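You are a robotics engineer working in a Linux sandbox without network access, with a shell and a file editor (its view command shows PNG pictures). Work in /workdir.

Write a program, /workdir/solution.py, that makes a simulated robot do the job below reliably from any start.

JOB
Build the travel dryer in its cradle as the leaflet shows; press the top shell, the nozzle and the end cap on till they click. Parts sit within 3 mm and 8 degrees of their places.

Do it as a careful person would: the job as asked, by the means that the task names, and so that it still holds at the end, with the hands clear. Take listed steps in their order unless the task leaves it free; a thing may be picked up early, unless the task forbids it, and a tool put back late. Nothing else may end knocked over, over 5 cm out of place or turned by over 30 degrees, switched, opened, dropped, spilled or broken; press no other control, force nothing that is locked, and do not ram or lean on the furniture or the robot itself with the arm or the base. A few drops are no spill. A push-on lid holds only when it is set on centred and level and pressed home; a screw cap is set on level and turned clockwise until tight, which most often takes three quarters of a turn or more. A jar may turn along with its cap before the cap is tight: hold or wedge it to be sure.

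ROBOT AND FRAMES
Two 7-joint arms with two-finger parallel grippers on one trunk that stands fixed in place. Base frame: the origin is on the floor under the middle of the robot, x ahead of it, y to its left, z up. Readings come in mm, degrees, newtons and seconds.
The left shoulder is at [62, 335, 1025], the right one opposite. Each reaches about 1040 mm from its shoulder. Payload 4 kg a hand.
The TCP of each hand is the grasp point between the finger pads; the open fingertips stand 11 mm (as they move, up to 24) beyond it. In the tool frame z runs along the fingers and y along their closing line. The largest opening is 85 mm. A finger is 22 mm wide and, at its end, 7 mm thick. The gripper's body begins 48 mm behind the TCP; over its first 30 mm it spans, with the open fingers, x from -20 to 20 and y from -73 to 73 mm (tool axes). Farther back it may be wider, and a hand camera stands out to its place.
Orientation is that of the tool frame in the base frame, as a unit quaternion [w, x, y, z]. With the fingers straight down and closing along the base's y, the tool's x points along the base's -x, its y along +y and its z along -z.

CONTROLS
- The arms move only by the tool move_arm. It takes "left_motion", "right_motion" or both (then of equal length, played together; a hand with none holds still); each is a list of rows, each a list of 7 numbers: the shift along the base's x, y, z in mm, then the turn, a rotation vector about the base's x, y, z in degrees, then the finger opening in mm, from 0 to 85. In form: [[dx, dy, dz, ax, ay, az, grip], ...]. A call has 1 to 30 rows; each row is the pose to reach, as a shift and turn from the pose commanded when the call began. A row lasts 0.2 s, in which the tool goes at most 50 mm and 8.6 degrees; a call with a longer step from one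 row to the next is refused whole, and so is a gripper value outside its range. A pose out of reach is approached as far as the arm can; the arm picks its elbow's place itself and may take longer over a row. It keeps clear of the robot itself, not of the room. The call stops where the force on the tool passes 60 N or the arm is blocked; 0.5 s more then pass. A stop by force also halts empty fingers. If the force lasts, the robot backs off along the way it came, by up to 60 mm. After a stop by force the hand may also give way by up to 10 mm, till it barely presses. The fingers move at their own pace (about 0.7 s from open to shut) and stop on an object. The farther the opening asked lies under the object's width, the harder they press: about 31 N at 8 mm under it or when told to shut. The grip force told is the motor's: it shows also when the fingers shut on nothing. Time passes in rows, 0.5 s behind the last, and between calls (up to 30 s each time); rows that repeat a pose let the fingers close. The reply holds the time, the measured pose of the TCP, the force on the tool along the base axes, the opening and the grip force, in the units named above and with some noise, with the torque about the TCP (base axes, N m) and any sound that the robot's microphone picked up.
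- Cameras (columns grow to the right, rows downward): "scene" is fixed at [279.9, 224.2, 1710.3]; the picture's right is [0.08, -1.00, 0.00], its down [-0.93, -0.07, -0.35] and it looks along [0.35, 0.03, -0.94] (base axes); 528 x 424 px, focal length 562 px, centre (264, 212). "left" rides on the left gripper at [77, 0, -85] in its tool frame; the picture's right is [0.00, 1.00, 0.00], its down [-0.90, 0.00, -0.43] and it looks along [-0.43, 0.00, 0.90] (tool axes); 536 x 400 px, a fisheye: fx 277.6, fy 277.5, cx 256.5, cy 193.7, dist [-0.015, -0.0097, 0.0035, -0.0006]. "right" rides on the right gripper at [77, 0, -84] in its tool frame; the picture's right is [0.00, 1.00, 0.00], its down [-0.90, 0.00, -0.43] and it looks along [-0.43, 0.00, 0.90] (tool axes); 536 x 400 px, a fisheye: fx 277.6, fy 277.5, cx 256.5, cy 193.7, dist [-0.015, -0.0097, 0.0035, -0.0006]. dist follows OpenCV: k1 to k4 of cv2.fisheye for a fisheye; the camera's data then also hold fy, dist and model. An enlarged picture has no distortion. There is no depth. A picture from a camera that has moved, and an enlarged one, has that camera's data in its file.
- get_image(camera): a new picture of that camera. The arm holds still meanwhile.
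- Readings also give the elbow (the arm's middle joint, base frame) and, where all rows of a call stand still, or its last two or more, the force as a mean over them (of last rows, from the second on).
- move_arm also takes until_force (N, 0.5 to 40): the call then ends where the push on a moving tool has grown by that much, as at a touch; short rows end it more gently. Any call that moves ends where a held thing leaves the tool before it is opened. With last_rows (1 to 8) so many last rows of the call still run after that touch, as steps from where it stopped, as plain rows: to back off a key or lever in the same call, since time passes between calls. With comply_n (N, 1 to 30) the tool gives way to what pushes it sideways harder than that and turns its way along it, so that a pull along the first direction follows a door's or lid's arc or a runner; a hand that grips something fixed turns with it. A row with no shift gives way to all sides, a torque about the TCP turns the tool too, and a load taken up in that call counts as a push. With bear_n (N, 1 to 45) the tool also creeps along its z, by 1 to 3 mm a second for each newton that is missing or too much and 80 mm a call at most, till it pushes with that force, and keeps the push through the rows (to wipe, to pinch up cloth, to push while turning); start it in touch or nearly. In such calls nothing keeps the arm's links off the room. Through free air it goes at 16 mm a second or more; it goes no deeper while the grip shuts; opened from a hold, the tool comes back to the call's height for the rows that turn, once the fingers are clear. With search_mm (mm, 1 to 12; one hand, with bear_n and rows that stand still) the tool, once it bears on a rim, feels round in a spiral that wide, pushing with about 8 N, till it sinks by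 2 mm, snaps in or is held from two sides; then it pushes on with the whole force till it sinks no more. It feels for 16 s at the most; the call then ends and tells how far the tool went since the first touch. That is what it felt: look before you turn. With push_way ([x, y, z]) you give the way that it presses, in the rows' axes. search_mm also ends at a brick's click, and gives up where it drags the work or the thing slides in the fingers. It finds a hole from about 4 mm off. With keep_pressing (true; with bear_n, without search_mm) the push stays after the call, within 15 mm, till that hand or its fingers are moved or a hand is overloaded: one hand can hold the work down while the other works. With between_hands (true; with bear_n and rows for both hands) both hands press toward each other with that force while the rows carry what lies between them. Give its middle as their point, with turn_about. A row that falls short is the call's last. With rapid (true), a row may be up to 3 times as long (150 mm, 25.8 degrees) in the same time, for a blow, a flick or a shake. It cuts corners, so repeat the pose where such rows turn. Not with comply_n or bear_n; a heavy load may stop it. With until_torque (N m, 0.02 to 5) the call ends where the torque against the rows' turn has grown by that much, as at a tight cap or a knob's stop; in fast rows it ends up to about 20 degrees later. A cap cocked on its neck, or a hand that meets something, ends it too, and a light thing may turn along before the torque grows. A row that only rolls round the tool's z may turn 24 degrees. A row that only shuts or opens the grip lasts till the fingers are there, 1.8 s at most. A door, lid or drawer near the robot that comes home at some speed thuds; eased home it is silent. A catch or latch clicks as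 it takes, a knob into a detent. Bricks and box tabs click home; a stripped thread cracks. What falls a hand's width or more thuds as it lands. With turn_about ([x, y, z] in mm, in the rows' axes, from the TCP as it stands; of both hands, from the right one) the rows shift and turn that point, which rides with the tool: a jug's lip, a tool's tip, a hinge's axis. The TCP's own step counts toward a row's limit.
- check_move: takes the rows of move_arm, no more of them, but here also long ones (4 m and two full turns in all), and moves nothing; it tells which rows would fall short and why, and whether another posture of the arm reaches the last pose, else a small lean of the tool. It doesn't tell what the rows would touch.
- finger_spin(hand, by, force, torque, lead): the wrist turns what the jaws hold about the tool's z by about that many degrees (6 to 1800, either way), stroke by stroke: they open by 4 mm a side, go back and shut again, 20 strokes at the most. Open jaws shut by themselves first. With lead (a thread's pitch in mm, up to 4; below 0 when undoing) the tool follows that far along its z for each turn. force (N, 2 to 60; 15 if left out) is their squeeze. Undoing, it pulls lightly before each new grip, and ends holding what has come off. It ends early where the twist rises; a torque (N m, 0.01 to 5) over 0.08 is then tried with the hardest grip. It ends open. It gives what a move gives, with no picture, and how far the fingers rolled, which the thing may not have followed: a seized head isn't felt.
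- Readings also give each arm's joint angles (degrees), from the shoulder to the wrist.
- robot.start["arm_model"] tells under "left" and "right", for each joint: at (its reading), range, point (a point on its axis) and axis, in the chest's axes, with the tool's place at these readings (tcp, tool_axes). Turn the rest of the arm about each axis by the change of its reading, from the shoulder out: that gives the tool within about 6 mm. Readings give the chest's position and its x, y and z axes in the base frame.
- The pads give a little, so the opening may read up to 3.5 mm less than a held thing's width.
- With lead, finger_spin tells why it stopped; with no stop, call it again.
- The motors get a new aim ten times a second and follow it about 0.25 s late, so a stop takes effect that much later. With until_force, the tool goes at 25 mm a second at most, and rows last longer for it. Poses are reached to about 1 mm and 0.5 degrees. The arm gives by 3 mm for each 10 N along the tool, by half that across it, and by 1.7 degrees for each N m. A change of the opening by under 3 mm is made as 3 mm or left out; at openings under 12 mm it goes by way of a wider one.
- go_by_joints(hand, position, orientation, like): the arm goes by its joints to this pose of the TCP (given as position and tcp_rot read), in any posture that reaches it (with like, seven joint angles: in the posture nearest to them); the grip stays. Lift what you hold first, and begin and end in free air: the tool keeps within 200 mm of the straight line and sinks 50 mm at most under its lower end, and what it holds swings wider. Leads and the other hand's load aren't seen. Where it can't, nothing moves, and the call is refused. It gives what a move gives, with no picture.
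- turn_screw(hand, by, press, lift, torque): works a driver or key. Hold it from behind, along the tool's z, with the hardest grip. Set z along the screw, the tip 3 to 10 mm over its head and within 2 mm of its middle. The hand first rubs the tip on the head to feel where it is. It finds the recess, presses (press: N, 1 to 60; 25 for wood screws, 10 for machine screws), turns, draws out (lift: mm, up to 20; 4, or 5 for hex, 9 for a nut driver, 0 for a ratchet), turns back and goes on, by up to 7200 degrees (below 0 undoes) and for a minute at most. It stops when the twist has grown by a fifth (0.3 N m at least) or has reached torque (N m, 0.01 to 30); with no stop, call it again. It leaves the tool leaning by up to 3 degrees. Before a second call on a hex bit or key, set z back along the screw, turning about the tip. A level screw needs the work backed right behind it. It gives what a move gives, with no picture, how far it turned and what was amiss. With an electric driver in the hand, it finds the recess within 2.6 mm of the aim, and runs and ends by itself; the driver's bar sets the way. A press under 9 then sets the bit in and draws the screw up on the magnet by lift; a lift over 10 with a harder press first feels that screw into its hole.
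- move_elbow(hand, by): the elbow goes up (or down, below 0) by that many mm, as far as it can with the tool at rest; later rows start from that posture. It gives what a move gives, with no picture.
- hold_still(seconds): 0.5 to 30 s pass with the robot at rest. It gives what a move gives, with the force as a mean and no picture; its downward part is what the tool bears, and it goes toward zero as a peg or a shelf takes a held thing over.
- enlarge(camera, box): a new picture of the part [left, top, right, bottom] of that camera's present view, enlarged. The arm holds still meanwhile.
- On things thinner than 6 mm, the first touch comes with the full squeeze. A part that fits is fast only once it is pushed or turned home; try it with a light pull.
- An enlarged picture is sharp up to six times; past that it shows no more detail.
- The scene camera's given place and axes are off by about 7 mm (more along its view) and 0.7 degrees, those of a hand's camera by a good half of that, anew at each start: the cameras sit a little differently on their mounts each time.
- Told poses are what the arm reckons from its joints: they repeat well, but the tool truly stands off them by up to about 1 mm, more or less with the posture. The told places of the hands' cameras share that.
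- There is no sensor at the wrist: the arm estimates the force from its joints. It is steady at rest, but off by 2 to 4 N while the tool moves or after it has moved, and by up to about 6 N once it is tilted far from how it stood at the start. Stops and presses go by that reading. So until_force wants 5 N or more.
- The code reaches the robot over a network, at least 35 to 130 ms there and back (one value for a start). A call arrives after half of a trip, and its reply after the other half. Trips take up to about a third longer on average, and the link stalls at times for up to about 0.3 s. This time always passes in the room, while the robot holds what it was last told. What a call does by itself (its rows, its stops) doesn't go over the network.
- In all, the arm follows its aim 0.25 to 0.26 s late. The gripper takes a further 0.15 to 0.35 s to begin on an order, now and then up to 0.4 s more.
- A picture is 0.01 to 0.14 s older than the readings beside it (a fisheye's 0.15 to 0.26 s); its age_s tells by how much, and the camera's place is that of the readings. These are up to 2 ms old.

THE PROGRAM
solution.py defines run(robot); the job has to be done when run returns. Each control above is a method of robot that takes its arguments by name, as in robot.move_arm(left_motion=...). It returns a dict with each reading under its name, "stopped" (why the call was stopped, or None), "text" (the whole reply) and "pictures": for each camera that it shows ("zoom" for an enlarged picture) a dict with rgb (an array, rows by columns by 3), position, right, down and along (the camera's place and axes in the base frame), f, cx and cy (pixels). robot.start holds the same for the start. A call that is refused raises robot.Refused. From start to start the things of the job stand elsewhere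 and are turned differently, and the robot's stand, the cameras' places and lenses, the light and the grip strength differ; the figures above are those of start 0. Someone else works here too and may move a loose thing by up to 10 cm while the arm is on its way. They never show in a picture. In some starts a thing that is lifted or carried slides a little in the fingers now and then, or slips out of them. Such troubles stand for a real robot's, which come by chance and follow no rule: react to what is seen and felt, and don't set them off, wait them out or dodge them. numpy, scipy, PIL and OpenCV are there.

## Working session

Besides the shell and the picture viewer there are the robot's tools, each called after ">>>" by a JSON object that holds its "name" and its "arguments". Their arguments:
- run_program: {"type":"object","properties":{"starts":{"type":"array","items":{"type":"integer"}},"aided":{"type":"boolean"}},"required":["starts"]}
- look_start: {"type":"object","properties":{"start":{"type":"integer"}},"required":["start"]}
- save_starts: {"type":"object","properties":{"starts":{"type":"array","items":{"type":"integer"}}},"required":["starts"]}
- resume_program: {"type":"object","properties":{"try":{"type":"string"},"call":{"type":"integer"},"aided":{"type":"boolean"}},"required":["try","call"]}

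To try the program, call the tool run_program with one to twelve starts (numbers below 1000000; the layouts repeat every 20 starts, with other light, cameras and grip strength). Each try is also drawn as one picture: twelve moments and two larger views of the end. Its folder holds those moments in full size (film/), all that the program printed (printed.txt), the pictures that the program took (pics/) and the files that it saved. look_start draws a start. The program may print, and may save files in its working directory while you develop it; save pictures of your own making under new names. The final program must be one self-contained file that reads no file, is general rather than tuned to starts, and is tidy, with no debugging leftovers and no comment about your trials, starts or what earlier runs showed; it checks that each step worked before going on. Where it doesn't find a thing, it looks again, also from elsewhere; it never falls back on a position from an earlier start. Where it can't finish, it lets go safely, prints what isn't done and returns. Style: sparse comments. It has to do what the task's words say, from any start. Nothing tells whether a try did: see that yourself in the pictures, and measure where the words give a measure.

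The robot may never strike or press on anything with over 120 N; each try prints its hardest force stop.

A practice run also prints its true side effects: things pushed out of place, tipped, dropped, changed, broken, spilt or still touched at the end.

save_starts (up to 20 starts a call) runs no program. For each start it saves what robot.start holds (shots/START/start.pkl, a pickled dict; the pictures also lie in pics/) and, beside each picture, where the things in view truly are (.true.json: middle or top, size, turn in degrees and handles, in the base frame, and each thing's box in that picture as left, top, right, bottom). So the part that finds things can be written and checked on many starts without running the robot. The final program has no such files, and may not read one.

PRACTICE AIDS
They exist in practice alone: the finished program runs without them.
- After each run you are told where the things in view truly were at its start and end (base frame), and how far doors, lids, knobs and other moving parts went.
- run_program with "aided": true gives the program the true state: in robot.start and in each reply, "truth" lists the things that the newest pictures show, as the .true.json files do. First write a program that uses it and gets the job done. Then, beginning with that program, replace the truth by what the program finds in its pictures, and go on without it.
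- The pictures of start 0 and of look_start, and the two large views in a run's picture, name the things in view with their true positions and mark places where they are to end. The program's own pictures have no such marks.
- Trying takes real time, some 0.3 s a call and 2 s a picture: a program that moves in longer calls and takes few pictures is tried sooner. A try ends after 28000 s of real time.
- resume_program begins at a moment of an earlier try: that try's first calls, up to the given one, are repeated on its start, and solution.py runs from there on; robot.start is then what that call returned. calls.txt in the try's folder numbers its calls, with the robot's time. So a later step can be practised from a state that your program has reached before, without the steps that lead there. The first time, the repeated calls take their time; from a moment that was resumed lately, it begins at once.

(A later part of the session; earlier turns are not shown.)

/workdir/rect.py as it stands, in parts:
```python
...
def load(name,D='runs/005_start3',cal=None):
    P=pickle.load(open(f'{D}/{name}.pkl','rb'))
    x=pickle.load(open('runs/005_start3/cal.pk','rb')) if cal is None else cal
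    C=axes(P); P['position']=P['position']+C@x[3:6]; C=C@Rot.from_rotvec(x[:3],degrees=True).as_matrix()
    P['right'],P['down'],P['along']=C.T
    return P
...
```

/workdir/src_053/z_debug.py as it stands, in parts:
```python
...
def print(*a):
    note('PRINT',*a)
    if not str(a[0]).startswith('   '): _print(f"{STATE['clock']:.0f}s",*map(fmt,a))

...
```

```bash
cd /workdir && cat src/d_plan.py
```

```text
# ---------------------------------------------------------------- planning

PLAY = 8            # how much wider than a part the fingers come down round it
STANDOFF = 65       # how far short of a grasp the hand stops for a last look

# The hand's pose in the part's frame, and the width between its pads.
Grasp = namedtuple('Grasp', 'hand width')
# The part's pose at the start and the end; it has no end if it is to be seated.
Plan = namedtuple('Plan', 'grasp start end')


@cache
def hand_points(opening):
    points = []
    for box in gripper(opening):
        spacing = 5 + max(0, -max(box[2])) / 5
        grid = corners(*(np.linspace(a, b, int(abs(b - a) / spacing) + 2) for a, b in box))
        points.append(grid[(grid[:, :, None] == np.array(box)).any((1, 2))])
    return np.vstack(points)


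def grasp(line, way, width, middle, depth, side=0):
    x = np.cross(line, way)
    return Grasp(pose(middle + way * (depth - fingertip(width)) + side * x, np.column_stack([x, line, way])), width)


def open_hand(T, held, back=0):
    return at(backed(T @ held.hand, back), hand_points(min(85, round(held.width) + PLAY)))


def over_table(T, held):
    return open_hand(T, held)[:, 2].min() > TABLE + 0.5


def leeway(T, held, things, most=4):
    """How near the hand comes to these things on its way into this grasp of a part at T."""
    return min(clearance(open_hand(T, held, back), things, most) for back in (0, 20, 45))


def strain(T, held, things):
    """How awkward it is for the hand to come to this grasp of a part at T; infinite if it can't."""
    hand = T @ held.hand
    if hand[2, 2] > -0.45 or not over_table(T, held) or not all(map(in_reach, (hand, backed(hand, STANDOFF), shifted(hand, 60 * Z)))):
        return np.inf
    room, numbers = leeway(T, held, things), stance(hand)
    return np.inf if room < 0.3 else 4 - room + norm(numbers[4:]) / 10 + abs(numbers[3] - outward(hand)) / 200


@cache
def seating_grasps(part):
    return [grasp(sign * line, rot(line * pitch) @ -Z, width, middle, part.depth - abs(pitch) / 6)
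            for line, width, middle in part.jaws if line @ part.jaws[0][0] > 0.999 for sign in (1, -1) for pitch in (0, 6, -6)]


def seating_plans(part, T, seat, things):
    """Grasps in which the part can go from T straight to its seat, each with its cost."""
    found = []
    for held in seating_grasps(part):
        hand = seat @ held.hand
        # An end piece is held with the camera on its far side, from where the shell is seen too.
        if part in (NOZZLE, CAP) and held.hand[1, 0] * part.seat[1] < 0 or not in_reach(shifted(hand, 45 * Z)):
            continue
        for R in part.alike:
            start = T @ pose(R=R)
            if start[2, 2] > 0.75 and (cost := strain(start, held, [*things, (part.shape, T)])) < np.inf:
                off_centre = abs(held.hand[0, 3] - part.jaws[0][2][0]) * part.big
                found.append((cost + norm(stance(hand)[4:]) / 10 + off_centre / 20, Plan(held, start, None)))
    return found


def once(vectors):
    return list({tuple(v.round(2) + 0.0): v for v in vectors}.values())


@cache
def all_grips(part):
    """Every closing line and way in, with the width, the middle and the rank of that way to hold it."""
    grips = {}
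    for rank, (line, width, middle) in enumerate(part.jaws):
        first = unit(np.cross(line, Y if abs(line[1]) < 0.9 else X))
        for R, sign in itertools.product(part.alike, (1, -1)):
            grips.setdefault(tuple((sign * R @ line).round(2) + 0.0), [
                (sign * R @ line, R @ rot(line * angle) @ first, width, R @ middle, min(rank, 2)) for angle in np.arange(0, 360, 7.5)])
    return sum(grips.values(), [])


def in_rack(part, down):
    return part.racked and abs(down[1]) < 0.5


def lying(part, down, home):
    """A pose of the part on this side; a round one on its rim stands in its rack."""
    if not in_rack(part, down):
        return part.resting(down, 0, O)
    return pose(home[:3, 3], rot(Z * yaw_of(home)) @ rot(Y * np.degrees(np.arctan2(down[0], -down[2]))))


def turnings(part, T, home):
    """Grasps in which the part can be put down on some side, those that help the most first."""
    proper = np.array([R @ -Z for R in part.alike])
    downs = [down for down in once(R @ d for R in part.alike for d in part.downs) if not in_rack(part, down)]
    downs += [R @ -Z for R in rolls(15)] * part.racked
    sides = [(down, lying(part, down, home), np.degrees(np.arccos(min(1, (proper @ down).max())))) for down in downs]
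    offsets = np.array([(6, 0), (6, 5), (6, -5), *itertools.product((3, 0.7, -1.5), (0, 7, -7)), (0.7, 10), (0.7, -10)])
    cover = np.minimum(offsets[:, 0], 11 - abs(offsets[:, 1]))
    found = []
    for line, way, width, middle, rank in all_grips(part):
        if T[2, :3] @ way > -0.45:
            continue
        across = np.cross(line, way)
        tips = middle + offsets @ [way, across]

        def tip_heights(U):
            return at(U, tips)[:, 2] - 11 * abs(U[2, :3] @ across) - (width / 2 + 7) * abs(U[2, :3] @ line) - TABLE

        for down, end, amiss in sides:
            if way @ down < 0.45 or abs(line @ down) > 0.51:
                continue
            lean = 2 + T[2, :3] @ way - way @ down + abs(line @ down) + abs(T[2, :3] @ line)
            for k in np.nonzero(np.minimum(tip_heights(T), tip_heights(end)) > 0.8)[0]:
                cost = amiss / 5 + 4 * lean + rank / 2 - min(cover[k], 5) / 2 + abs(offsets[k, 1]) / 20
                found.append((cost, (line, way, width, middle, *offsets[k]), down, amiss))
    for _, grip, down, amiss in sorted(found, key=lambda entry: entry[0]):
        yield grasp(*grip), down, amiss


def moving_plans(part, T, seat, things, spots, home):
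    """Ways to put the part down where and how it is better to get at."""
    def fits(U, held, things):
        return strain(U, held, things) < 8 + 9 * part.racked

    @cache
    def ends(down):
        if in_rack(part, down):
            poses = [lying(part, down, home @ pose(R=rot(Z * yaw))) for yaw in (0, 180) if not (yaw and part is NOZZLE)]
        else:
            poses = [part.resting(np.array(down), yaw, spot) for spot in spots for yaw in range(0, 360, 30)]
        return sorted(poses, key=lambda end: norm(end[:2, 3] - T[:2, 3]) + norm(rotvec(end @ inv(T))) / 2)

    @cache
    def sequels(down, amiss):
        """Grasps that would turn it further from this side, and in which it can be put down again."""
        start, found = lying(part, np.array(down), home), []
        for held, side, left in turnings(part, start, home):
            if (len(found) < 6 and left < amiss - 1 and over_table(start, held) and over_table(lying(part, side, home), held)
                    and leeway(start, held, [(part.shape, start)]) > 0.3
                    and (not in_rack(part, side) or any(fits(end, held, things) for end in ends(tuple(side))))):
                found.append(held)
        return found

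    @cache
    def leads_on(down, k, amiss):
        end = ends(down)[k]
        if clearance(at(end, part.cloud), [thing for thing in things if not (in_rack(part, down) and thing[1] is home)]) < 2:
            return False
        margin = 0 if in_rack(part, down) else 8
        options = [(end, held) for held in sequels(down, amiss)] if amiss > 1 else [
            (plan.start, plan.grasp) for cost, plan in seating_plans(part, end, seat, things) if cost < 1.5 + 9 * part.racked]
        return any(fits(U, held, things) and leeway(U, held, things, 9) > margin for U, held in options)

    tried = Counter()
    for held, down, amiss in turnings(part, T, home):
        down = tuple(down)
        if tried[down] < 15 and strain(T, held, [*things, (part.shape, T)]) < np.inf:
            tried[down] += not in_rack(part, down)
            for k, end in enumerate(ends(down)):
                if fits(end, held, []) and leads_on(down, k, amiss) and fits(end, held, things):
                    yield Plan(held, T, end)
                    break


def drag_plans(part, T, things):
    """Hand poses with the closed fingertips on the part, each with a shift that draws it to where it has more room."""
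    cloud, middle = at(T, part.cloud), at(T, part.middle)

    def gain(shift):
        return clearance(cloud + shift, things, 30) - max(0, norm((middle + shift - SHOULDER)[:2]) - 660) / 3

    ways, room = [rot(Z * angle) @ X for angle in range(0, 360, 20)], min(0, clearance(cloud, things)) - 1
    leans = [O] + [rot(Z * angle) @ X * lean for lean in (15, 30, 45, 60) for angle in range(0, 360, 45)]
    ways = [way for way in ways if all(clearance(cloud + mm * way, things) > room for mm in (8, 16, 24, 32, 40))]
    for way in sorted(ways, key=lambda way: -gain(40 * way)):
        ahead = ((cloud - middle) @ way).max()
        for lean, share, heading in itertools.product(leans, (0, 0.6), (0, 45, -45, 90, -90, 135, -135)):
            line = middle + share * ahead * way + np.outer(np.arange(-30, 60, 0.5), Z)
            inside = np.min([solid.distance(at(inv(T), line)) for solid in part.shape], 0) < 2
            if not inside.any():
                continue
            hand = backed(hand_pose(np.r_[line[inside][-1] - 2 * Z, heading, lean]), fingertip(0))
            path = [hand, backed(hand, 15), backed(hand, 40), shifted(hand, 20 * way), shifted(hand, 40 * way)]
            if all(in_reach(U) and clearance(at(U, hand_points(0)), things) > 1 for U in path):
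                yield hand, 40 * way
                break


def carrying_height(start, end, points, things):
    """The lowest height of the TCP at which these points of the tool frame pass clear from start to end."""
    lowest = max(start[2, 3] + 15, end[2, 3])
    for height in lowest + np.arange(0, 150, 8):
        a, b = stance(lifted(start, height)), stance(lifted(end, height))
        clouds = (at(T, points) for T in [hand_pose(a), *between(a, b, 15, 8)])
        if all(cloud[:, 2].min() > TABLE + 14 and clearance(cloud, things, 7) >= 7 for cloud in clouds):
            return height
    return lowest + 80
```

```bash
cd /workdir && sed -n 1,300p src/e_job.py
```

```text
# ---------------------------------------------------------------- the bench

class Bench:
    """What is known of the things on the table, and the looks that keep it up to date."""

    def __init__(self, arm):
        self.arm, self.shell, self.poses, self.homes, self.leads, self.views = arm, None, {}, {}, [], []
        self.first_views, self.first_poses, self.attempts = [], {}, []

    def seat(self, part):
        return self.shell @ pose(part.seat)

    def things(self, *but, hollow=False):
        fixed = [] if BOTTOM in but else [(TROUGH if hollow else BOTTOM.shape, self.shell), (CRADLE, self.shell)]
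        return fixed + [(part.shape, T) for part, T in self.poses.items() if part not in but]

    def obstacles(self, *but):
        racks = [(part.rack_shape, T) for part, T in self.homes.items()]
        return self.things(*but, hollow=True) + racks + [(SURROUNDINGS, self.shell)]

    def on_table(self, place):
        x, y, _ = at(inv(self.shell), place)
        return -214 < x < 108 and -460 < y < 300

    def seated(self, part, mm=3.0, degrees=8.0):
        return part in self.poses and part.same(self.poses[part], self.seat(part), mm, degrees)

    def laid_out(self, part):
        """Whether it rests upright on the table or in its rack, where its pose is known best."""
        T = self.poses[part]
        return part.upright(T) and abs(at(T, part.points)[:, 2].min() - TABLE - part.raised / 2) < 1.5 + part.raised

    def remember(self, part, T):
        self.poses[part] = T
        if part.racked and self.laid_out(part) and (part not in self.homes or part.same(T, self.homes[part], 5, 10)):
            self.homes[part] = level = part.resting(-Z, yaw_of(T), O)
            level[:2, 3] = T[:2, 3]
            if part.same(T, level, 2, 4):
                self.poses[part] = level

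    def find_shell(self):
        for y in 300, 420, 180, 60:
            view = self.arm.look(np.array([680, y, TABLE]), 220, 250)
            colours = view.sample(view.rgb, corners(range(560, 820, 8), range(y - 200, y + 200, 8), [TABLE])[None])[0]
            blueness = colours[:, 2] / (colours[:, 0] + 1)
            self.arm.lens.mat = np.median(colours[abs(blueness - np.sort(blueness)[-len(colours) // 4]) < 0.03], 0)
            if calibrate(view) < 0.6:
                continue
            for seen in sightings([view], BOTTOM, lambda place: 560 < place[0] < 840, [], BOTTOM.downs)[:2]:
                close = self.arm.look(at(seen.pose, [-45, 0, 0]), 125, 115)
                sure, _, self.shell = confirm([close], BOTTOM, seen.pose, [])
                note('shell', seen.sure, sure, self.shell) #D
                if sure > 0.5:
                    self.views = [view]
                    return
        raise LookupError('the bottom shell is not to be seen in its cradle')

    def refit_shell(self, view, *more):
        """Follows the shell, which has a little play in its cradle; seated parts go with it."""
        T, share = fit(BOTTOM.shape, self.shell, [view], [1.5, 1.5, 0, 0, 0, 0.7], 2, [*self.things(BOTTOM), *more])
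        note('refit', share, T) #D
        if share > 0.4:
            T = pose((T + self.shell)[:3, 3] / 2, rot(Z * (yaw_of(T) + yaw_of(self.shell)) / 2))
            self.poses |= {part: T @ inv(self.shell) @ U for part, U in self.poses.items() if self.seated(part)}
            self.shell = T

    def tour(self, heading=0, thorough=False):
        places = [(-55, 165), (-55, -40), (-55, -240)] + [(-140, -150), (-140, 100)] * thorough
        return [self.arm.look(at(self.shell, [x, y, TABLE - self.shell[2, 3]]), 220, 175, heading) for x, y in places]

    def survey(self, heading=0, thorough=False):
        """Looks over the table for all the parts that aren't seated."""
        self.views = self.views[:not thorough] + self.tour(heading, thorough)
        loose = [part for part in (TOP, SCREEN, CAPACITOR, HEATER, NOZZLE, MOTOR, BUTTON, CAP, INLET, SWITCH, GRILLE)
                 if not self.seated(part)]
        others, self.leads = self.things(*loose), []
        for part in loose:
            found = sightings(self.views, part, self.on_table, others, part.downs[:None if thorough else 1])
            others += [(part.shape, seen.pose) for seen in found[:1] if seen.sure > 0.7]
            self.leads += found
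            self.poses.pop(part, None)
        for seen in agreed(self.leads):
            self.remember(seen.part, seen.pose)
            note(seen.part, 'survey', seen.sure, seen.pose) #D
        if not thorough:
            self.first_views, self.first_poses = self.views[1:], dict(self.poses)

    def turned_up(self, part):
        """Places at which something has appeared since the first survey, each after how plainly; the plainest first."""
        moved = [(other, T) for a, b in itertools.permutations((self.first_poses, self.poses)) for other, T in a.items()
                 if other not in b or not other.same(T, b[other], 3, 8)]
        found = []
        for view, earlier in zip(self.tour(), self.first_views):
            for plain, pixel in changes(view, earlier, moved, part)[:3]:
                ray = view.on_plane(pixel, TABLE + np.arange(90, 0, -2))
                ray = ray[~view.hidden(ray, self.things(part, hollow=True))]
                if len(ray) > 8 and self.on_table(ray[-7]):
                    found.append((plain, ray[-7]))
        return sorted(found, key=lambda change: -change[0])

    def glance(self, part):
        """Updates the pose of a part that the hand hovers over, if it is still about where it was."""
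        T = self.poses[part]
        place = at(T, part.middle)
        view = self.arm.view(place, 25 + 0.55 * part.size)
        found = sightings([view], part, lambda p: norm(p[:2] - place[:2]) < 15 + 0.3 * part.size, self.things(part),
                          part.downs[:1] if self.laid_out(part) else [], [T])
        sure, U = max(((seen.sure * (1.25 if part.same(seen.pose, T, 7, 12) else 1), seen.pose) for seen in found),
                      key=lambda seen: seen[0])
        note(part, 'glance', [s.sure for s in found[:3]], U) #D
        if sure > 0.53:
            self.remember(part, U)
        return sure > 0.53

    def look_round(self, part, place, within):
        """Takes two close views of a place, from sides on which nothing hides it."""
        aim, distance = np.array([*place[:2], min(place[2] + 10, TABLE + 30)]), 90 + within / 2
        points = place + corners((-6, 6), (-6, 6), (0, 6))
        things = self.things(part, hollow=True)

        def hiddenness(side):
            T = lookout(aim, distance, *side)
            return hidden(at(T, self.arm.eye[:3, 3]), points, things).mean() + side[1] / 100 + (not in_reach(T))

        sides = sorted([(-65, 0), (65, 0), (-150, 22), (150, 22), (-105, 24), (105, 24), (-60, 26), (60, 26)], key=hiddenness)
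        return [self.arm.look(aim, distance, 15 + 1.1 * within, *side) for side in sorted(sides[:2])]

    def trust(self, part, T):
        """Favours the pose in which the part was last known, unless the hand has gone for it there in vain."""
        tries = sum(other is part and norm(at(T, part.middle) - place) < 10 for other, place in self.attempts)
        return 0.85 ** tries if tries or part not in self.poses or not part.same(T, self.poses[part], 5, 12) else 1.3

    def examine(self, part, place, within=25):
        """Looks closely for the part, in whatever way it lies. Returns the surest sighting."""
        within += 0.4 * part.size
        views = self.look_round(part, place, within)
        found = sightings(views, part, lambda p: norm(p[:2] - place[:2]) < within, self.things(part), part.downs)[:2]
        # A pose that needs no support but the table is preferred to one that fits about as well.
        free = [pinpoint(views, part, seen.pose, self.things(part)) for seen in found]
        if max((seen.sure for seen in found + free), default=0) < 0.65:
            free += tumbled(views, part, place, within, self.things(part, hollow=True))
        found += [Sighting(0.87 * sure, part, T) for sure, _, T in free if supported(part, T, self.things(part, hollow=True))]
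        found = [seen for seen in found if part.big or not pierced(part, seen.pose, self.things(part, BOTTOM))]
        if part in self.poses and norm((self.seat(part)[:3, 3] - place)[:2]) < within:
            found.append(pinpoint(views, part, self.seat(part), self.things(part, *INNARDS * part.big)))
        found = sorted((Sighting(sure * self.trust(part, T), part, T) for sure, _, T in found), key=lambda seen: -seen.sure)
        note(part, 'examine', place, [s.sure for s in found[:4]], found[0].pose if found else None, truth_of(part)) #D
        return found[0] if found else Sighting(0.0, part, None)

    def likely_places(self, part, near):
        """Places to examine for a lost part, each with how far round it to look and how much a find there counts."""
        def promising(leads, least):
            return [(at(seen.pose, part.middle), 25, 1) for seen in leads if seen.part is part and seen.sure > least][:3]

        if near is not None:
            view = self.arm.look(np.array([*near[:2], TABLE]), 190, 170)
            leads = sightings([view], part, self.on_table, self.things(part), part.downs)
            note(part, 'leads', [s.sure for s in leads[:4]], [s.pose[:2, 3] for s in leads[:4]], truth_of(part)) #D
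            yield from promising(leads, 0.5)[:2]
            changed = self.turned_up(part)
            note(part, 'changes', changed[:4]) #D
            yield from ((place, 25, 1 + plain) for plain, place in changed[:3] if plain > 0.15)
            if norm((near - self.shell[:3, 3])[:2]) < 200:
                yield at(self.shell, [-40, 0, 0]), 95, 1
                yield from ((at(self.shell, [-45, y, -40]), 60, 1) for y in (24, 4))
            yield from promising(leads, 0.3)
        for heading in 0, 75, -75:
            self.survey(heading, True)
            self.poses.pop(part, None)
            note(part, 'leads', [(s.sure, s.pose[:2, 3]) for s in self.leads if s.part is part][:4]) #D
            yield from promising(self.leads, 0.3)
            yield at(self.shell, [-40, heading / 2, 0]), 95, 1

    def search(self, part, near):
        """Finds a part that isn't where it was thought to be."""
        self.poses.pop(part, None)
        tried, found = [], []
        for place, within, weight in self.likely_places(part, near):
            if any(norm((place - other)[:2]) < 15 and weight < counted + 0.1 for other, counted in tried):
                continue
            tried.append((place, weight))
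            try:
                seen = self.examine(part, place, within)
                if within > 25 and seen.sure > 0.25:
                    seen = self.examine(part, at(seen.pose, part.middle))
            except Mishap:
                continue
            if seen.sure and norm(at(seen.pose, part.middle) - place) < 5 + 0.5 * part.size:
                seen = seen._replace(sure=seen.sure * weight)
            found.append(seen)
            best = max(found, key=lambda seen: seen.sure)
            if best.sure > max(0.42, 0.57 - 0.03 * len(found)):
                self.remember(part, best.pose)
                return
        raise LookupError(f'the {part.name} is nowhere to be seen')

    def locate(self, part):
        """Measures the part's pose from two sides, or searches for it if it is gone."""
        place = at(self.poses[part], part.middle)
        seen = self.examine(part, place)
        if seen.sure > (0.35 if seen.sure and self.trust(part, seen.pose) > 1 else 0.5):
            self.remember(part, seen.pose)
        else:
            self.search(part, place)

    def sits(self, part, view):
        """Whether the part sits in its place; if this view leaves a doubt, it is looked at from two sides."""
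        seat, others = self.seat(part), self.things(part, *INNARDS * part.big)
        T, share = fit(part.shape, seat, [view], [1.5, 1.5, 0.3 + 2 * part.big, 2, 2, 2], 2, others)
        good, _ = rate(view, part, T, others, share)
        note(part, 'sits', good, (inv(seat) @ T)[:3, 3], rotvec(inv(seat) @ T), truth_of(part)) #D
        self.poses[part] = T
        if good < 0.4 or not self.seated(part, 2.5 + 3 * part.big, 6):
            self.poses[part] = seat
            self.locate(part)
        # Nothing can lie below its seat, so such a reading only shows that heights are hard to see.
        if part.same(lifted(self.poses[part], seat[2, 3]), seat, 3.5 + 4 * part.big, 12):
            self.poses[part] = seat
        return self.seated(part)

    def spots(self, part):
        """Free places on the mat, well within reach, the nearest to the part first."""
        places = at(self.shell, corners(range(-170, 60, 15), range(-240, 230, 15), [TABLE - self.shell[2, 3]]))
        places = places[norm((places - SHOULDER)[:, :2]) < 690]
        ring = np.array([R @ X * r for R in map(rot, np.outer(range(0, 360, 30), Z)) for r in (0.3, 0.6)]) * part.size
        points = places[:, None] + ring
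        mat = np.max([view.sample(view.stuff['mat'], points) * view.inside(view.project(points)) for view in self.views], 0)
        free = places[part.big | ((mat > 0.5).mean(1) > 0.95)]
        free = [p for p in free if clearance(np.vstack([p + ring + z * Z for z in (8, 35)]), self.obstacles(part)) > 8]
        free.sort(key=lambda p: norm(p - self.poses[part][:3, 3]))
        return free[:24:2] + free[24::7]


# ---------------------------------------------------------------- the job

# Offsets at which a part is offered to its place, till it goes in.
TRIES = [(0, 0), (-1, 0), (0, 1.2), (0, -1.2), (1, 0), (-1.2, 1.2), (-1.2, -1.2), (1.2, 1.2), (1.2, -1.2),
         (-2.2, 0), (0, 2.4), (0, -2.4), (2.2, 0)]
CLICKING = [TOP, NOZZLE, CAP]


class Job:
    def __init__(self, robot):
        self.arm = Arm(robot)
        self.bench = Bench(self.arm)
        self.done, self.doubtful, self.rechecks = [], False, 0
        self.taken_from, self.last_seen, self.missed = None, {}, []

    def misses(self, plan):
        """How often the fingers have failed in much the same grasp."""
        hand = plan.start @ plan.grasp.hand
        return sum(norm((hand - U)[:3, 3]) < 10 and min(abs(np.diag(inv(U) @ hand))) > 0.92 for U in self.missed)

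    def plan(self, part):
        """How to take the part: to its seat if that can be done, else to a better place or side."""
        bench, arm = self.bench, self.arm
        T, seat, things = bench.poses[part], bench.seat(part), bench.obstacles(part)
        direct = seating_plans(part, T, seat, things) if bench.laid_out(part) else []
        direct.sort(key=lambda found: found[0] + 5 * self.misses(found[1])
                    + abs(stance(found[1].start @ found[1].grasp.hand)[3] - arm.stance[3]) / 300)

        def candidates():
            yield from (plan for _, plan in direct[:4])
            if not part.racked or part in bench.homes:
                yield from moving_plans(part, T, seat, things, bench.spots(part), bench.homes.get(part))

        for plan in itertools.islice((plan for plan in candidates() if self.misses(plan) < 2), 12):
            take, put = (U @ plan.grasp.hand for U in (plan.start, seat if plan.end is None else plan.end))
            if arm.can_follow([backed(take, STANDOFF), take, shifted(take, 50 * Z), shifted(put, 40 * Z), put]):
                note(part, 'take', stance(take), 'put', stance(put), plan.grasp.width, plan.end is None) #D
                return plan
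        return None

    def approach(self, part):
        """Brings the open hand over the part, and sees that it is still there. Returns the plan, if there is one."""
        bench, arm = self.bench, self.arm
        located = part not in bench.poses
        if located:
            bench.search(part, self.last_seen.get(part))
        plan = self.plan(part)
        for _ in range(3):
            if plan is not None:
                arm.grip = min(85, plan.grasp.width + PLAY)
                arm.travel(backed(plan.start @ plan.grasp.hand, STANDOFF))
            if plan is None or (located and not bench.laid_out(part)) or not bench.glance(part):
                if located:
                    break
                bench.locate(part)
                located = True
            plan = self.plan(part)
            if plan is not None:
                left = inv(arm.tcp) @ backed(plan.start @ plan.grasp.hand, STANDOFF)
                if norm(left[:3, 3]) < 25 and norm(rotvec(left)) < 25:
                    break
        return plan

    def drag(self, part):
        """Draws a part that can't be gripped where it lies into the open."""
```

```bash
cd /workdir && sed -n 300,620p src/e_job.py; cat src/z_debug.py; cat xd.py; cat build.py
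```

```text
        """Draws a part that can't be gripped where it lies into the open."""
        bench, arm = self.bench, self.arm
        for hand, shift in itertools.islice(drag_plans(part, bench.poses[part], bench.obstacles(part)), 6):
            if arm.can_follow([backed(hand, 40), hand, shifted(hand, shift)]):
                note(part, 'drag', stance(hand), shift) #D
                arm.grip = 0
                arm.travel(backed(hand, 40))
                arm.touch(shifted(hand, -3 * Z))
                arm.play([np.r_[shift * k / 12, O] for k in range(13)], bear_n=6, push_way=[0, 0, -1])
                arm.go(backed(shifted(hand, shift + 8 * Z), 40), 20)
                bench.poses[part] = shifted(bench.poses[part], shift)
                return bench.locate(part)
        raise Mishap('the hand has no way to take it')

    def take(self, part, plan):
        """Grips the part. Returns its pose in the tool frame."""
        bench, arm, width, hand = self.bench, self.arm, plan.grasp.width, plan.start @ plan.grasp.hand
        arm.grip = min(85, width + PLAY)
        if norm((arm.tcp - backed(hand, STANDOFF))[:3, 3]) > 25:
            arm.travel(backed(hand, STANDOFF))
        arm.go_exactly(backed(hand, 35))
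        self.missed.append(hand)
        if arm.touch(hand, 7) > 3:
            raise Mishap('the fingers met something on their way down')
        arm.set_grip(width - 9)
        note(part, 'grip', arm.opening, (inv(hand) @ arm.tcp)[:3, 3]) #D
        held, share = inv(plan.grasp.hand), 1.0
        held[[0, 2], 3] = (inv(arm.tcp) @ plan.start)[[0, 2], 3]
        if plan.end is None:
            view = arm.view(at(plan.start, part.middle), 20 + 0.55 * part.size)
            T, share = fit(part.shape, arm.tcp @ held, [view], [1, 0.5, 3 * part.big, 0, 0.3, 0], 1.5 + 1.5 * part.big,
                           bench.things(part) + [RACKS] * part.racked, arm.tcp[:3, :3])
            note(part, 'in hand', share, (inv(arm.tcp) @ T - held)[:3, 3]) #D
            held[0, 3] += np.clip((inv(arm.tcp) @ T - held)[0, 3], -1.5, 1.5) / 2
        if abs(arm.opening - width) > 2.5 or share < 0.45:
            arm.set_grip(max(width, arm.opening) + PLAY)
            raise Mishap('it is not between the fingers as it should be')
        self.taken_from = part, plan.start, arm.tcp
        del bench.poses[part]
        return held

    def carry(self, part, held, T):
        arm, hand = self.arm, T @ inv(held)
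        points = np.vstack([hand_points(round(arm.opening)), at(held, part.cloud)])
        arm.travel(hand, carrying_height(arm.tcp, hand, points, self.bench.obstacles()), 30)

    def let_go(self):
        arm = self.arm
        arm.set_grip(max(15, arm.opening + 7))
        self.taken_from = None
        arm.go(backed(arm.tcp, 50), 25)

    def lower(self, hand, enough, offsets=TRIES):
        """Feels for the offset at which the hand sinks to its aim. Returns how far it stays short of that."""
        arm, tries = self.arm, []
        for offset in offsets:
            aim = shifted(hand, [*offset, -0.5])
            arm.go_exactly(shifted(aim, Z * (max(tries)[0] + 4 if tries else 15)))
            tries.append((arm.touch(aim), offset))
            note('short', tries[-1], (arm.tcp - hand)[:3, 3], arm.force) #D
            if tries[-1][0] < enough:
                return tries[-1][0]
            arm.go(shifted(arm.tcp, 4 * Z))
        aim = shifted(hand, [*min(tries)[1], -0.5])
        arm.go_exactly(shifted(aim, Z * (max(tries)[0] + 4)))
        return arm.touch(aim, 10)

    def put_down(self, part, held, T):
        arm, hand = self.arm, T @ inv(held)
        self.carry(part, held, shifted(T, 15 * Z))
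        if part in (SCREEN, GRILLE):
            self.lower(hand, 2.5, [(0, 0), (0, 1.5), (0, -1.5), (0, 3), (0, -3)])
        arm.touch(shifted(hand, -(5 + part.raised) * Z))
        self.let_go()
        self.bench.poses[part] = T
        self.missed.clear()

    def hover(self, part, held, offset):
        """Holds the part off its seat and measures both anew. Returns its pose in the tool frame."""
        bench, arm = self.bench, self.arm
        self.carry(part, held, bench.seat(part) @ pose(offset))
        view = arm.view(at(bench.shell, 0.5 * np.array(part.seat) + [-20, 0, 10]), 95)
        # It may have slid down between the pads, which doesn't show on the discs, seen edge on.
        if part not in (SCREEN, GRILLE):
            T, share = max((fit(part.shape, shifted(arm.tcp @ held, -mm * Z), [view], [0.3, 0.3, 2, 0, 0.7, 0], 1.5,
                                bench.things(), arm.tcp[:3, :3]) for mm in (0, 3.5, 7)), key=lambda found: found[1])
            slid = (arm.tcp @ held - T)[2, 3] - 0.4
            note(part, 'slid', slid, share) #D
            if 1.8 < slid < 10 and share > 0.6:
                held = inv(arm.tcp) @ shifted(arm.tcp @ held, -slid * Z)
        if part in INNARDS:
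            bench.refit_shell(view, (part.shape, arm.tcp @ held))
        return held

    def insert(self, part, held):
        bench, arm = self.bench, self.arm
        held = self.hover(part, held, Z * (12 - part.points[:, 2].min() + 20 * part.big))
        if self.lower(bench.seat(part) @ pose(-0.6 * X * part.big) @ inv(held), 2.6 + 0.6 * part.big) > 8:
            raise Mishap('it does not go into its place')
        self.let_go()
        view = arm.view(at(bench.shell, 0.5 * np.array(part.seat) + [-20, 0, 10]), 95)
        if part in INNARDS:
            bench.poses[part] = bench.seat(part)
            bench.refit_shell(view)
        if not bench.sits(part, view):
            raise Mishap('it does not sit in its place')

    def square_shells(self):
        """Pinches both shells at the mouth, the rear and the handle, which brings them flush."""
        arm = self.arm
        for x, y, width, heading in (0, -73.5, 46, -90), (0, 74.5, 51, -90), (-125.5, 14, 36, 0):
            hand = self.bench.shell @ hand_pose(np.r_[x, y, fingertip(width) - 6, heading, O])
            arm.grip = width + 2 * PLAY
            arm.travel(shifted(hand, 25 * Z), TABLE + 110)
            if arm.touch(hand) < 2:
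                arm.set_grip(width - 4)
                note('pinch', arm.opening) #D
                arm.set_grip(width + PLAY)
        arm.go(lifted(arm.tcp, TABLE + 110), 25)

    def press_top(self):
        """Presses on the top shell with the closed fingertips. Returns whether it clicked."""
        arm, before = self.arm, self.arm.clicks
        for x, y, z, force in (-42, 14, 14, 32), (0, 8, 30, 36), (-55, 14, 14, 44):
            hand = self.bench.shell @ hand_pose(np.r_[x, y, z + fingertip(0), 0, O])
            arm.grip = 0
            arm.travel(shifted(hand, 15 * Z), TABLE + 110)
            if arm.touch(shifted(hand, -3 * Z)) < 10:
                arm.play([np.zeros(6)] * 14, bear_n=force, comply_n=2)
            note('pressed', force, (arm.tcp - hand)[:3, 3], arm.force, arm.sounds) #D
            arm.go(shifted(hand, 30 * Z), 15)
            if arm.clicks > before:
                break
        return arm.clicks > before

    def close_shell(self):
        self.square_shells()
        if self.arm.clicks < 1 and not self.press_top():
            raise Mishap('it does not click')

    def ease_off(self, way):
        for _ in range(3):
            if abs(self.arm.force @ way) > 3:
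                self.arm.play([np.r_[0.85 * (self.arm.force @ way) * way, O]] * 2)

    def gap(self, part, held):
        """How far the held end piece is from being home."""
        return (inv(self.bench.seat(part)) @ self.arm.tcp @ held)[1, 3] * np.sign(part.seat[1])

    def shove(self, part, held, way):
        """Pushes the end piece along the barrel till it clicks or sticks. Returns whether it clicked."""
        arm, seat = self.arm, self.bench.seat(part)
        for wiggle in [O] * 12 + [X, Z, -X, -Z] * 2:
            push, gap, heard = -arm.force @ way, self.gap(part, held), len(arm.sounds)
            if gap < -9 or push > 10 and gap > 6.5:
                break
            # Under the nozzle's push the dryer rides up in its cradle and turns; the hand turns along.
            aim = np.clip((push - 3) / 12, 0, 1) * np.array([-1.3, -1.5, 2.6]) if part is NOZZLE else -0.6 * X
            turn = seat[:3, :3] @ np.clip(aim + 1.5 * wiggle - rotvec(inv(seat) @ arm.tcp @ held), -1.5, 1.5)
            arm.play([np.r_[way * 3.5 * (push < 25), turn]])
            note(part, 'push', self.gap(part, held), arm.force, rotvec(inv(seat) @ arm.tcp @ held), arm.sounds) #D
            if 'snap' in arm.sounds[heard:] and self.gap(part, held) < 1.5:
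                return True
        return False

    def holds(self, part, held, way):
        """Pulls lightly at the end piece. If it isn't fast, this draws it off the barrel."""
        arm = self.arm
        for _ in range(16):
            gap = self.gap(part, held)
            if gap > 17 or gap < 3 and arm.force @ way > 6.5:
                break
            arm.play([np.r_[-3 * way, O]])
            note(part, 'pull', self.gap(part, held), arm.force, arm.sounds) #D
        self.ease_off(way)
        return self.gap(part, held) < 3

    def push_home(self, part, held):
        """Pushes the end piece home and lets go of it if it stays there."""
        arm, way = self.arm, -np.sign(part.seat[1]) * self.bench.shell[:3, 1]
        for _ in range(2):
            clicked = self.shove(part, held, way)
            self.ease_off(way)
            if clicked:
                break
        if not (clicked and arm.clicks > CLICKING.index(part)) and not self.holds(part, held, way):
            return False
        self.let_go()
        self.bench.poses[part] = self.bench.seat(part)
        return True

    def push_on(self, part, held):
        """Slides the nozzle or the end cap onto the barrel till it clicks."""
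        bench, arm = self.bench, self.arm
        out, entered = np.sign(part.seat[1]) * Y, 0
        held = self.hover(part, held, 24 * out)
        for dx, dz in (0, 0), (0, 1.3), (0, -1.3), (1.3, 0), (-1.3, 0), (1.2, 1.8), (-1.2, 1.8), (1.2, -1.8), (-1.2, -1.8):
            def off(mm):
                return bench.seat(part) @ pose(mm * out + [dx, 0, dz], rot(-X * (part is CAP))) @ inv(held)

            arm.go(off(18))
            arm.go(off(17))
            arm.go(off(5), 3, np.inf)
            note(part, 'enter', dx, dz, self.gap(part, held), arm.force) #D
            if self.gap(part, held) > (9.8 if part is NOZZLE else 7.5):
                self.ease_off(bench.shell[:3, 1])
            elif self.push_home(part, held):
                return
            elif (entered := entered + 1) == 3:
                break
        arm.go(off(24))
        if part is CAP and not entered:
            # Its two sides look much alike; if it doesn't even start onto the barrel, it is the wrong way round.
            self.taken_from = part, self.taken_from[1] @ pose(R=rot(Z * 180)), self.taken_from[2]
        raise Mishap('it does not click onto the barrel')

    def push_again(self, part):
        """Grips an end piece that is on the barrel and pushes it home."""
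        bench, arm = self.bench, self.arm
        grasp = next(g for g in seating_grasps(part) if g.hand[1, 0] * part.seat[1] > 0)
        along = (inv(bench.seat(part)) @ bench.poses[part])[1, 3]
        held = self.take(part, Plan(grasp, bench.seat(part) @ pose(along * Y), None))
        self.taken_from = part, bench.homes[part], bench.homes[part] @ inv(held)
        self.missed.clear()
        if not self.push_home(part, held):
            self.push_on(part, held)

    def secure(self):
        """Sees to it that all the parts which have clicked are still fast; one may pop out as the next goes on."""
        clicked = [part for part in CLICKING if part in self.done]
        if self.arm.clicks < len(clicked):
            self.press_top()
        if self.arm.clicks < len(clicked) and self.rechecks < 2:
            self.rechecks += 1
            self.done = [part for part in self.done if part not in (NOZZLE, CAP)]

    def review(self):
        """Looks whether the parts that were seated still are."""
        bench = self.bench
        view = self.arm.look(at(bench.shell, [-45, 0, 0]), 125, 115)
        bench.refit_shell(view)
        self.done, self.doubtful = [part for part in self.done if bench.sits(part, view)], False

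    def recover(self):
        """Puts back what the hand still holds, and brings the hand clear."""
        arm = self.arm
        if self.taken_from is not None:
            part, T, hand = self.taken_from
            self.last_seen[part] = arm.tcp[:3, 3]
            if arm.opening > arm.grip + 3:
                arm.travel(shifted(hand, 15 * Z), TABLE + 125, 30)
                arm.touch(hand)
                self.let_go()
                self.bench.poses[part] = T
        self.taken_from = None
        arm.go(backed(arm.tcp, 20), 25, 10)
        arm.go(lifted(arm.tcp, TABLE + 125), 25, 25)

    def advance(self, part):
        """Takes the next step with this part. Returns whether it is in its place then."""
        bench = self.bench
        if part is TOP and self.arm.clicks > 0:
            bench.poses[part] = bench.seat(part)
            self.close_shell()
            return True
        if part in (NOZZLE, CAP) and bench.seated(part, 11, 12):
            self.push_again(part)
            return True
        plan = self.approach(part)
        bench.attempts.append((part, at(bench.poses[part], part.middle)))
        if plan is None:
            self.drag(part)
            return False
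        held = self.take(part, plan)
        if plan.end is not None:
            self.put_down(part, held, plan.end)
            return False
        self.missed.clear()
        if part in (NOZZLE, CAP):
            self.push_on(part, held)
        else:
            self.insert(part, held)
        if part is TOP:
            self.close_shell()
        return True

    def run(self):
        bench, troubled, steps = self.bench, False, Counter()
        self.arm.park_other()
        bench.find_shell()
        bench.survey()
        while todo := [part for part in PARTS if part not in self.done]:
            part = todo[0]
            steps[part] += 1
            if steps[part] > 14:
                raise LookupError(f'the {part.name} will not go into its place')
            try:
                if troubled:
                    troubled = False
                    self.recover()
                if part is TOP and self.doubtful and TOP in bench.poses and bench.laid_out(TOP):
                    self.review()
                elif self.advance(part):
                    self.done.append(part)
                    self.secure()
            except Mishap as mishap:
                print(f'{part.name}: {mishap}; trying again')
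                troubled = self.doubtful = True


def run(robot):
    job = Job(robot)
    try:
        job.run()
    except Exception as reason:
        print(f'Giving up: {reason}. Not done:', ', '.join(part.name for part in PARTS if part not in job.done))
    for _ in range(3):
        with suppress(Mishap, robot.Refused):
            job.recover()
            break

import pickle, time, os
cv2.setNumThreads(1)
STATE={'n':0,'clock':0,'truth':{}}
LOG=open('log.txt','w',buffering=1)
def fmt(a):
    if isinstance(a,Part): return a.name
    if isinstance(a,np.ndarray) and a.shape==(4,4): return 'T'+fmt(a[:3,3])+fmt(rotvec(a))
    if isinstance(a,(np.ndarray,list,tuple)): return '['+' '.join(fmt(x) for x in a)+']'
    if isinstance(a,(float,np.floating)): return f'{a:.2f}' if abs(a)<1 else f'{a:.1f}'
    return str(a)
def note(*a):
    LOG.write(f"{STATE['clock']:.0f}s c{getattr(STATE['job'].arm.robot,'n',0) if 'job' in STATE and hasattr(STATE['job'],'arm') else 0} p{STATE['n']} "+' '.join(map(fmt,a))+'\n')
def trace(arm,rows,options,reply):
    STATE['clock']=reply['clock']
    if reply['stopped'] and 'until_force' not in options or 'heard' in reply['text'] or 'search_mm' in options:
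        note('  !',reply['stopped'],reply['text'].partition('heard')[2][:40],arm.stance[:4],arm.opening, reply['text'][-250:].replace('\n',' ') if 'search_mm' in options else '')
def keep(arm,reply):
    STATE['n']+=1
    P=dict(reply['pictures']['zoom']); P['tool']=(arm.tcp[:3,3],arm.tcp[:3,:3]); P['w']=arm.opening; P['truth']=reply.get('truth'); P['lens']=(arm.lens.mount,arm.lens.mat)
    b=STATE['job'].bench; P['shell']=b.shell; P['poses']={p.name:T for p,T in b.poses.items()}
    P['rgb']=cv2.imencode('.png',P['rgb'])[1]
    pickle.dump(P,open(f"v{STATE['n']}.pkl",'wb'))
_init=Job.__init__
def init(self,robot):
    STATE['job']=self; _init(self,robot)
Job.__init__=init
_print=print
def print(*a):
    note('PRINT',*a)
    if not str(a[0]).startswith('   '): _print(f"{STATE['clock']:.0f}s",*map(fmt,a))

class Counting:
    def __init__(s,r): s._r=r; s.start=r.start; s.Refused=r.Refused; s.n=0
    def __getattr__(s,k):
        def f(**kw):
            out=getattr(s._r,k)(**kw); s.n+=1
            if out.get('truth'): STATE['truth'].update({t['name']:t for t in out['truth']})
            return out
        return f
_run=run
def run(robot): _run(Counting(robot))
def truth(job,*names):
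    r=job.arm.robot.get_image(camera='scene')
    return ' | '.join(f"{t['name'][:6]} {[int(x) for x in t['centre']]} {int(t['yaw'])} {t['tilt']}" for t in r['truth'] if any(n in t['name'] for n in names))
def resumed(robot,run,k):
    P=pickle.load(open(f'/workdir/runs/{run}/v{k}.pkl','rb')); S=pickle.load(open(f"/workdir/shots/{int(run.split('start')[1])%20}/start.pkl",'rb'))
    robot=Counting(robot); now=robot.start if 'left_position' in robot.start else robot.hold_still(seconds=.5); robot.start=S
    job=Job(robot); job.arm.read(now); job.arm.lens=Lens(*P['lens']); BY={p.name:p for p in PARTS}; job.arm.sounds.clear()
    job.bench.shell=P['shell']; job.bench.poses={BY[n]:T for n,T in P['poses'].items()}; job.arm.grip=job.arm.opening
    return job
def truth_of(part):
    t=STATE['truth'].get({'nozzle':'slim nozzle'}.get(part.name,part.name))
    return '' if t is None else f"TRUE {[int(x) for x in t['centre']]} {int(t['yaw'])} {t['tilt']}"

import random
def run(robot):
    R=random.Random(int(abs(robot.start['left_position'][0]*10+robot.start['pictures']['scene']['position'][0]*100)))
    todo=R.sample(DROPPABLE,NDROP); carry0=Job.carry; note('will drop',todo)
    def carry(self,part,held,T):
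        if part not in todo: return carry0(self,part,held,T)
        todo.remove(part); arm,hand=self.arm,T@inv(held)
        points=np.vstack([hand_points(round(arm.opening)),at(held,part.cloud)])
        h=carrying_height(arm.tcp,hand,points,self.bench.obstacles()); a,b=stance(lifted(arm.tcp,h)),stance(lifted(hand,h))
        f=R.random(); arm.go(hand_pose(a),30); arm.go(hand_pose(a+(b-a)*f),30)
        g=arm.grip; arm.set_grip(arm.opening+5); arm.set_grip(g)
        note('DROP',part,f,truth(self,part.name.split()[-1]))
        raise Mishap('it slipped from the fingers')
    Job.carry=carry
    _run(Counting(robot))
DROPPABLE=PARTS; NDROP=2
import sys,glob
dev=len(sys.argv)>1
s=''.join(open(f).read() for f in sorted(glob.glob('/workdir/src/[a-e]_*.py')))
if dev:
    s+=open('/workdir/src/z_debug.py').read()
    for x in sys.argv[2:]: s+=open(x).read()
else: s=''.join(l for l in s.splitlines(True) if not l.rstrip().endswith('#D'))
compile(s,'solution.py','exec'); open('/workdir/solution.py','w').write(s); print(s.count('\n'),'lines')
```

```bash
cd /workdir && ls runs/055_start103 && cat runs/055_start103/log.txt && tail -15 runs/055_start103/calls.txt | cut -c1-400 && cat runs/055_start103/printed.txt | tail -20 && cat x4.py
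```

```text
calls.txt
film
film.png
log.txt
pics
printed.txt
solution.py
v1.pkl
v2.pkl
v3.pkl
v4.pkl
16s c6 p2 shell 0.70 0.86 T[743.4 292.9 785.3][-0.00 -0.00 0.02]
1 6.2 s move_arm
2 10.9 s move_arm
3 12.3 s move_arm
4 12.3 s enlarge
5 16.4 s move_arm
6 16.4 s enlarge
7 18.5 s move_arm
8 18.5 s enlarge
9 20.3 s move_arm
10 20.4 s enlarge
11 22.7 s move_arm
12 23.5 s move_arm
13 24.2 s move_arm
14 25.0 s move_arm
15 25.8 s move_arm
  File "solution.py", line 1774, in run
    job.arm.park_other(); bench.find_shell(); bench.survey()
                                              ~~~~~~~~~~~~^^
  File "solution.py", line 1172, in survey
    self.views = self.views[:not thorough] + self.tour(heading, thorough)
                                             ~~~~~~~~~^^^^^^^^^^^^^^^^^^^
  File "solution.py", line 1168, in tour
    return [self.arm.look(at(self.shell, [x, y, TABLE - self.shell[2, 3]]), 220, 175, heading) for x, y in places]
            ~~~~~~~~~~~~~^^^^^^^^^^^^^^^^^^^^^^^^^^^^^^^^^^^^^^^^^^^^^^^^^^^^^^^^^^^^^^^^^^^^^
  File "solution.py", line 886, in look
    self.travel(T, max(TABLE + 125, min(T[2, 3], self.tcp[2, 3])))
    ~~~~~~~~~~~^^^^^^^^^^^^^^^^^^^^^^^^^^^^^^^^^^^^^^^^^^^^^^^^^^^
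  File "solution.py", line 858, in travel
    self.go(U, step)
    ~~~~~~~^^^^^^^^^
  File "solution.py", line 841, in go
    raise Mishap(f'the hand fell short ({stopped or "out of reach"})')
<run_path>.Mishap: the hand fell short (out of reach)

def run(robot):
    job=Job(Counting(robot)); bench=job.bench
    job.arm.park_other(); bench.find_shell(); bench.survey()
    first=dict(bench.poses); out=[]
    for part in PARTS:
        try: job.approach(part)
        except Exception as e: out.append(f'{part.name} {e}'); continue
        t=STATE['truth'].get({'nozzle':'slim nozzle'}.get(part.name,part.name))
        def err(T):
            P=at(T,part.points); return norm((P.min(0)+P.max(0))/2-t['centre'])
        e0=err(first[part]) if part in first else 999; e=err(bench.poses[part]); note(part,'ERR',e0,e)
        if e>4 or e0>7: out.append(f'{part.name} {e0:.0f} {e:.0f}')
    _print(out)
```

```bash
cd /workdir && python3 - <<'E'
import pickle,numpy as np,glob
for k in range(20):
    S=pickle.load(open(f'shots/{k}/start.pkl','rb'))
    am=S['arm_model']['left']
    if k==0: print(am)
    print(k,S['chest position'],np.round(S['chest axes'],4).tolist(), S['left_position'], S['left_joint angles'])
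E
```

```text
{'at': [26.09, 12.75, 56.31, 87.13, -10.67, 85.74, -149.78], 'range': [[-175.0, 175.0], [-126.0, 126.0], [-175.0, 175.0], [2.0, 145.0], [-175.0, 175.0], [-117.0, 117.0], [-175.0, 175.0]], 'point': [[60.0, 330.0, -128.4], [62.4, 334.8, 0.0], [106.9, 320.1, 205.2], [151.7, 294.2, 409.2], [334.2, 393.8, 392.7], [425.4, 447.0, 384.9], [425.7, 446.8, 217.5]], 'axis': [[0.0, 0.0, -1.0], [0.4398, 0.8981, 0.0], [0.1983, -0.0971, 0.9753], [-0.4848, 0.8551, 0.1837], [0.8607, 0.5037, -0.0735], [-0.5052, 0.863, -0.001], [0.0012, -0.0004, -1.0]], 'slides': [False, False, False, False, False, False, False], 'tcp': [425.9, 446.7, 75.4], 'tool_axes': [[-1.0, -0.0021, -0.0012], [-0.0021, 1.0, -0.0004], [0.0012, -0.0004, -1.0]]}
0 [-0.0, -0.1, 1024.7] [[1.0, -0.0004, 0.0], [0.0004, 1.0, 0.0], [0.0, 0.0, 1.0]] [426.1, 446.4, 1100.2] [26.1, 12.8, 56.3, 87.1, -10.7, 85.7, -149.8]
1 [0.0, -0.1, 1024.8] [[1.0, -0.0004, 0.0], [0.0004, 1.0, 0.0], [0.0, 0.0, 1.0]] [448.8, 307.3, 1084.6] [-47.7, 32.3, -85.8, 85.9, 32.2, 91.1, 143.3]
2 [0.0, -0.1, 1024.9] [[1.0, -0.0004, 0.0], [0.0004, 1.0, 0.0], [0.0, 0.0, 1.0]] [494.5, 399.1, 1026.4] [17.2, 21.1, 37.9, 87.9, -13.2, 75.5, -157.8]
3 [0.1, 0.1, 1024.7] [[1.0, 0.0, 0.0], [0.0, 1.0, 0.0], [0.0, 0.0, 1.0]] [428.9, 458.0, 1062.7] [-0.6, 11.4, 23.2, 91.3, -4.5, 78.1, -155.6]
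4 [-0.0, -0.1, 1024.7] [[1.0, -0.0004, 0.0], [0.0004, 1.0, 0.0], [0.0, 0.0, 1.0]] [530.3, 546.1, 1031.5] [-1.1, 33.2, 43.7, 70.9, -22.3, 84.3, -137.9]
5 [0.0, 0.1, 1024.9] [[1.0, -0.0004, 0.0], [0.0004, 1.0, 0.0], [0.0, 0.0, 1.0]] [339.0, 512.6, 1006.5] [-6.7, 6.2, 29.9, 108.4, -3.3, 66.3, -142.2]
6 [-0.0, -0.1, 1024.9] [[1.0, -0.0004, 0.0], [0.0004, 1.0, 0.0], [0.0, 0.0, 1.0]] [416.6, 521.2, 1111.8] [-4.8, 13.0, 31.1, 81.0, -6.7, 87.9, -144.5]
7 [-0.0, -0.2, 1024.7] [[1.0, -0.0004, 0.0], [0.0004, 1.0, 0.0], [0.0, 0.0, 1.0]] [424.5, 443.9, 1093.9] [26.6, 12.5, 56.1, 88.5, -10.4, 84.6, -150.2]
8 [-0.2, -0.2, 1024.9] [[1.0, -0.0004, 0.0], [0.0004, 1.0, 0.0], [0.0, 0.0, 1.0]] [474.1, 492.7, 1053.5] [5.0, 21.0, 39.2, 83.1, -13.3, 80.6, -145.6]
9 [-0.1, -0.1, 1025.0] [[1.0, -0.0004, 0.0], [0.0004, 1.0, 0.0], [0.0, 0.0, 1.0]] [450.8, 435.7, 1099.8] [14.6, 13.9, 39.7, 83.3, -8.8, 85.9, -155.1]
10 [0.0, 0.0, 1024.8] [[1.0, -0.0004, 0.0], [0.0004, 1.0, 0.0], [0.0, 0.0, 1.0]] [419.4, 466.3, 1100.5] [10.8, 10.6, 39.6, 86.7, -6.8, 85.0, -151.2]
11 [0.1, 0.0, 1024.9] [[1.0, -0.0004, 0.0], [0.0004, 1.0, 0.0], [0.0, 0.0, 1.0]] [414.5, 470.2, 1104.5] [6.1, 9.8, 34.2, 86.3, -5.5, 85.6, -151.9]
12 [-0.1, 0.0, 1024.9] [[1.0, -0.0004, 0.0], [0.0004, 1.0, 0.0], [0.0, 0.0, 1.0]] [446.6, 416.1, 1105.2] [9.8, 11.6, 28.9, 83.6, -5.6, 86.2, -161.1]
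13 [-0.1, -0.0, 1024.8] [[1.0, -0.0004, 0.0], [0.0004, 1.0, 0.0], [0.0, 0.0, 1.0]] [481.7, 469.7, 1071.8] [10.5, 20.9, 43.0, 80.6, -14.1, 83.8, -147.9]
14 [0.1, 0.0, 1024.9] [[1.0, -0.0004, 0.0], [0.0004, 1.0, 0.0], [0.0, 0.0, 1.0]] [481.5, 518.1, 1058.1] [1.4, 23.4, 39.6, 79.1, -14.8, 82.7, -142.2]
15 [0.1, 0.1, 1024.8] [[1.0, -0.0004, 0.0], [0.0004, 1.0, 0.0], [0.0, 0.0, 1.0]] [494.4, 476.5, 1028.0] [15.3, 27.1, 53.6, 84.4, -21.9, 79.5, -140.7]
16 [0.1, 0.1, 1024.8] [[1.0, -0.0004, 0.0], [0.0004, 1.0, 0.0], [0.0, 0.0, 1.0]] [480.4, 408.7, 1073.1] [14.3, 17.3, 34.9, 83.4, -9.7, 82.3, -159.4]
17 [0.1, -0.0, 1024.8] [[1.0, -0.0004, 0.0], [0.0004, 1.0, 0.0], [0.0, 0.0, 1.0]] [384.4, 495.6, 1112.3] [-1.0, 6.8, 30.6, 87.7, -3.5, 86.3, -148.4]
18 [0.1, -0.0, 1024.8] [[1.0, -0.0004, 0.0], [0.0004, 1.0, 0.0], [0.0, 0.0, 1.0]] [485.5, 575.0, 1028.2] [-5.9, 28.7, 40.3, 77.3, -18.4, 80.4, -134.2]
19 [-0.1, 0.0, 1024.8] [[1.0, -0.0004, 0.0], [0.0004, 1.0, 0.0], [0.0, 0.0, 1.0]] [458.0, 512.1, 1098.5] [14.0, 23.4, 60.8, 77.8, -20.4, 90.4, -135.4]
```

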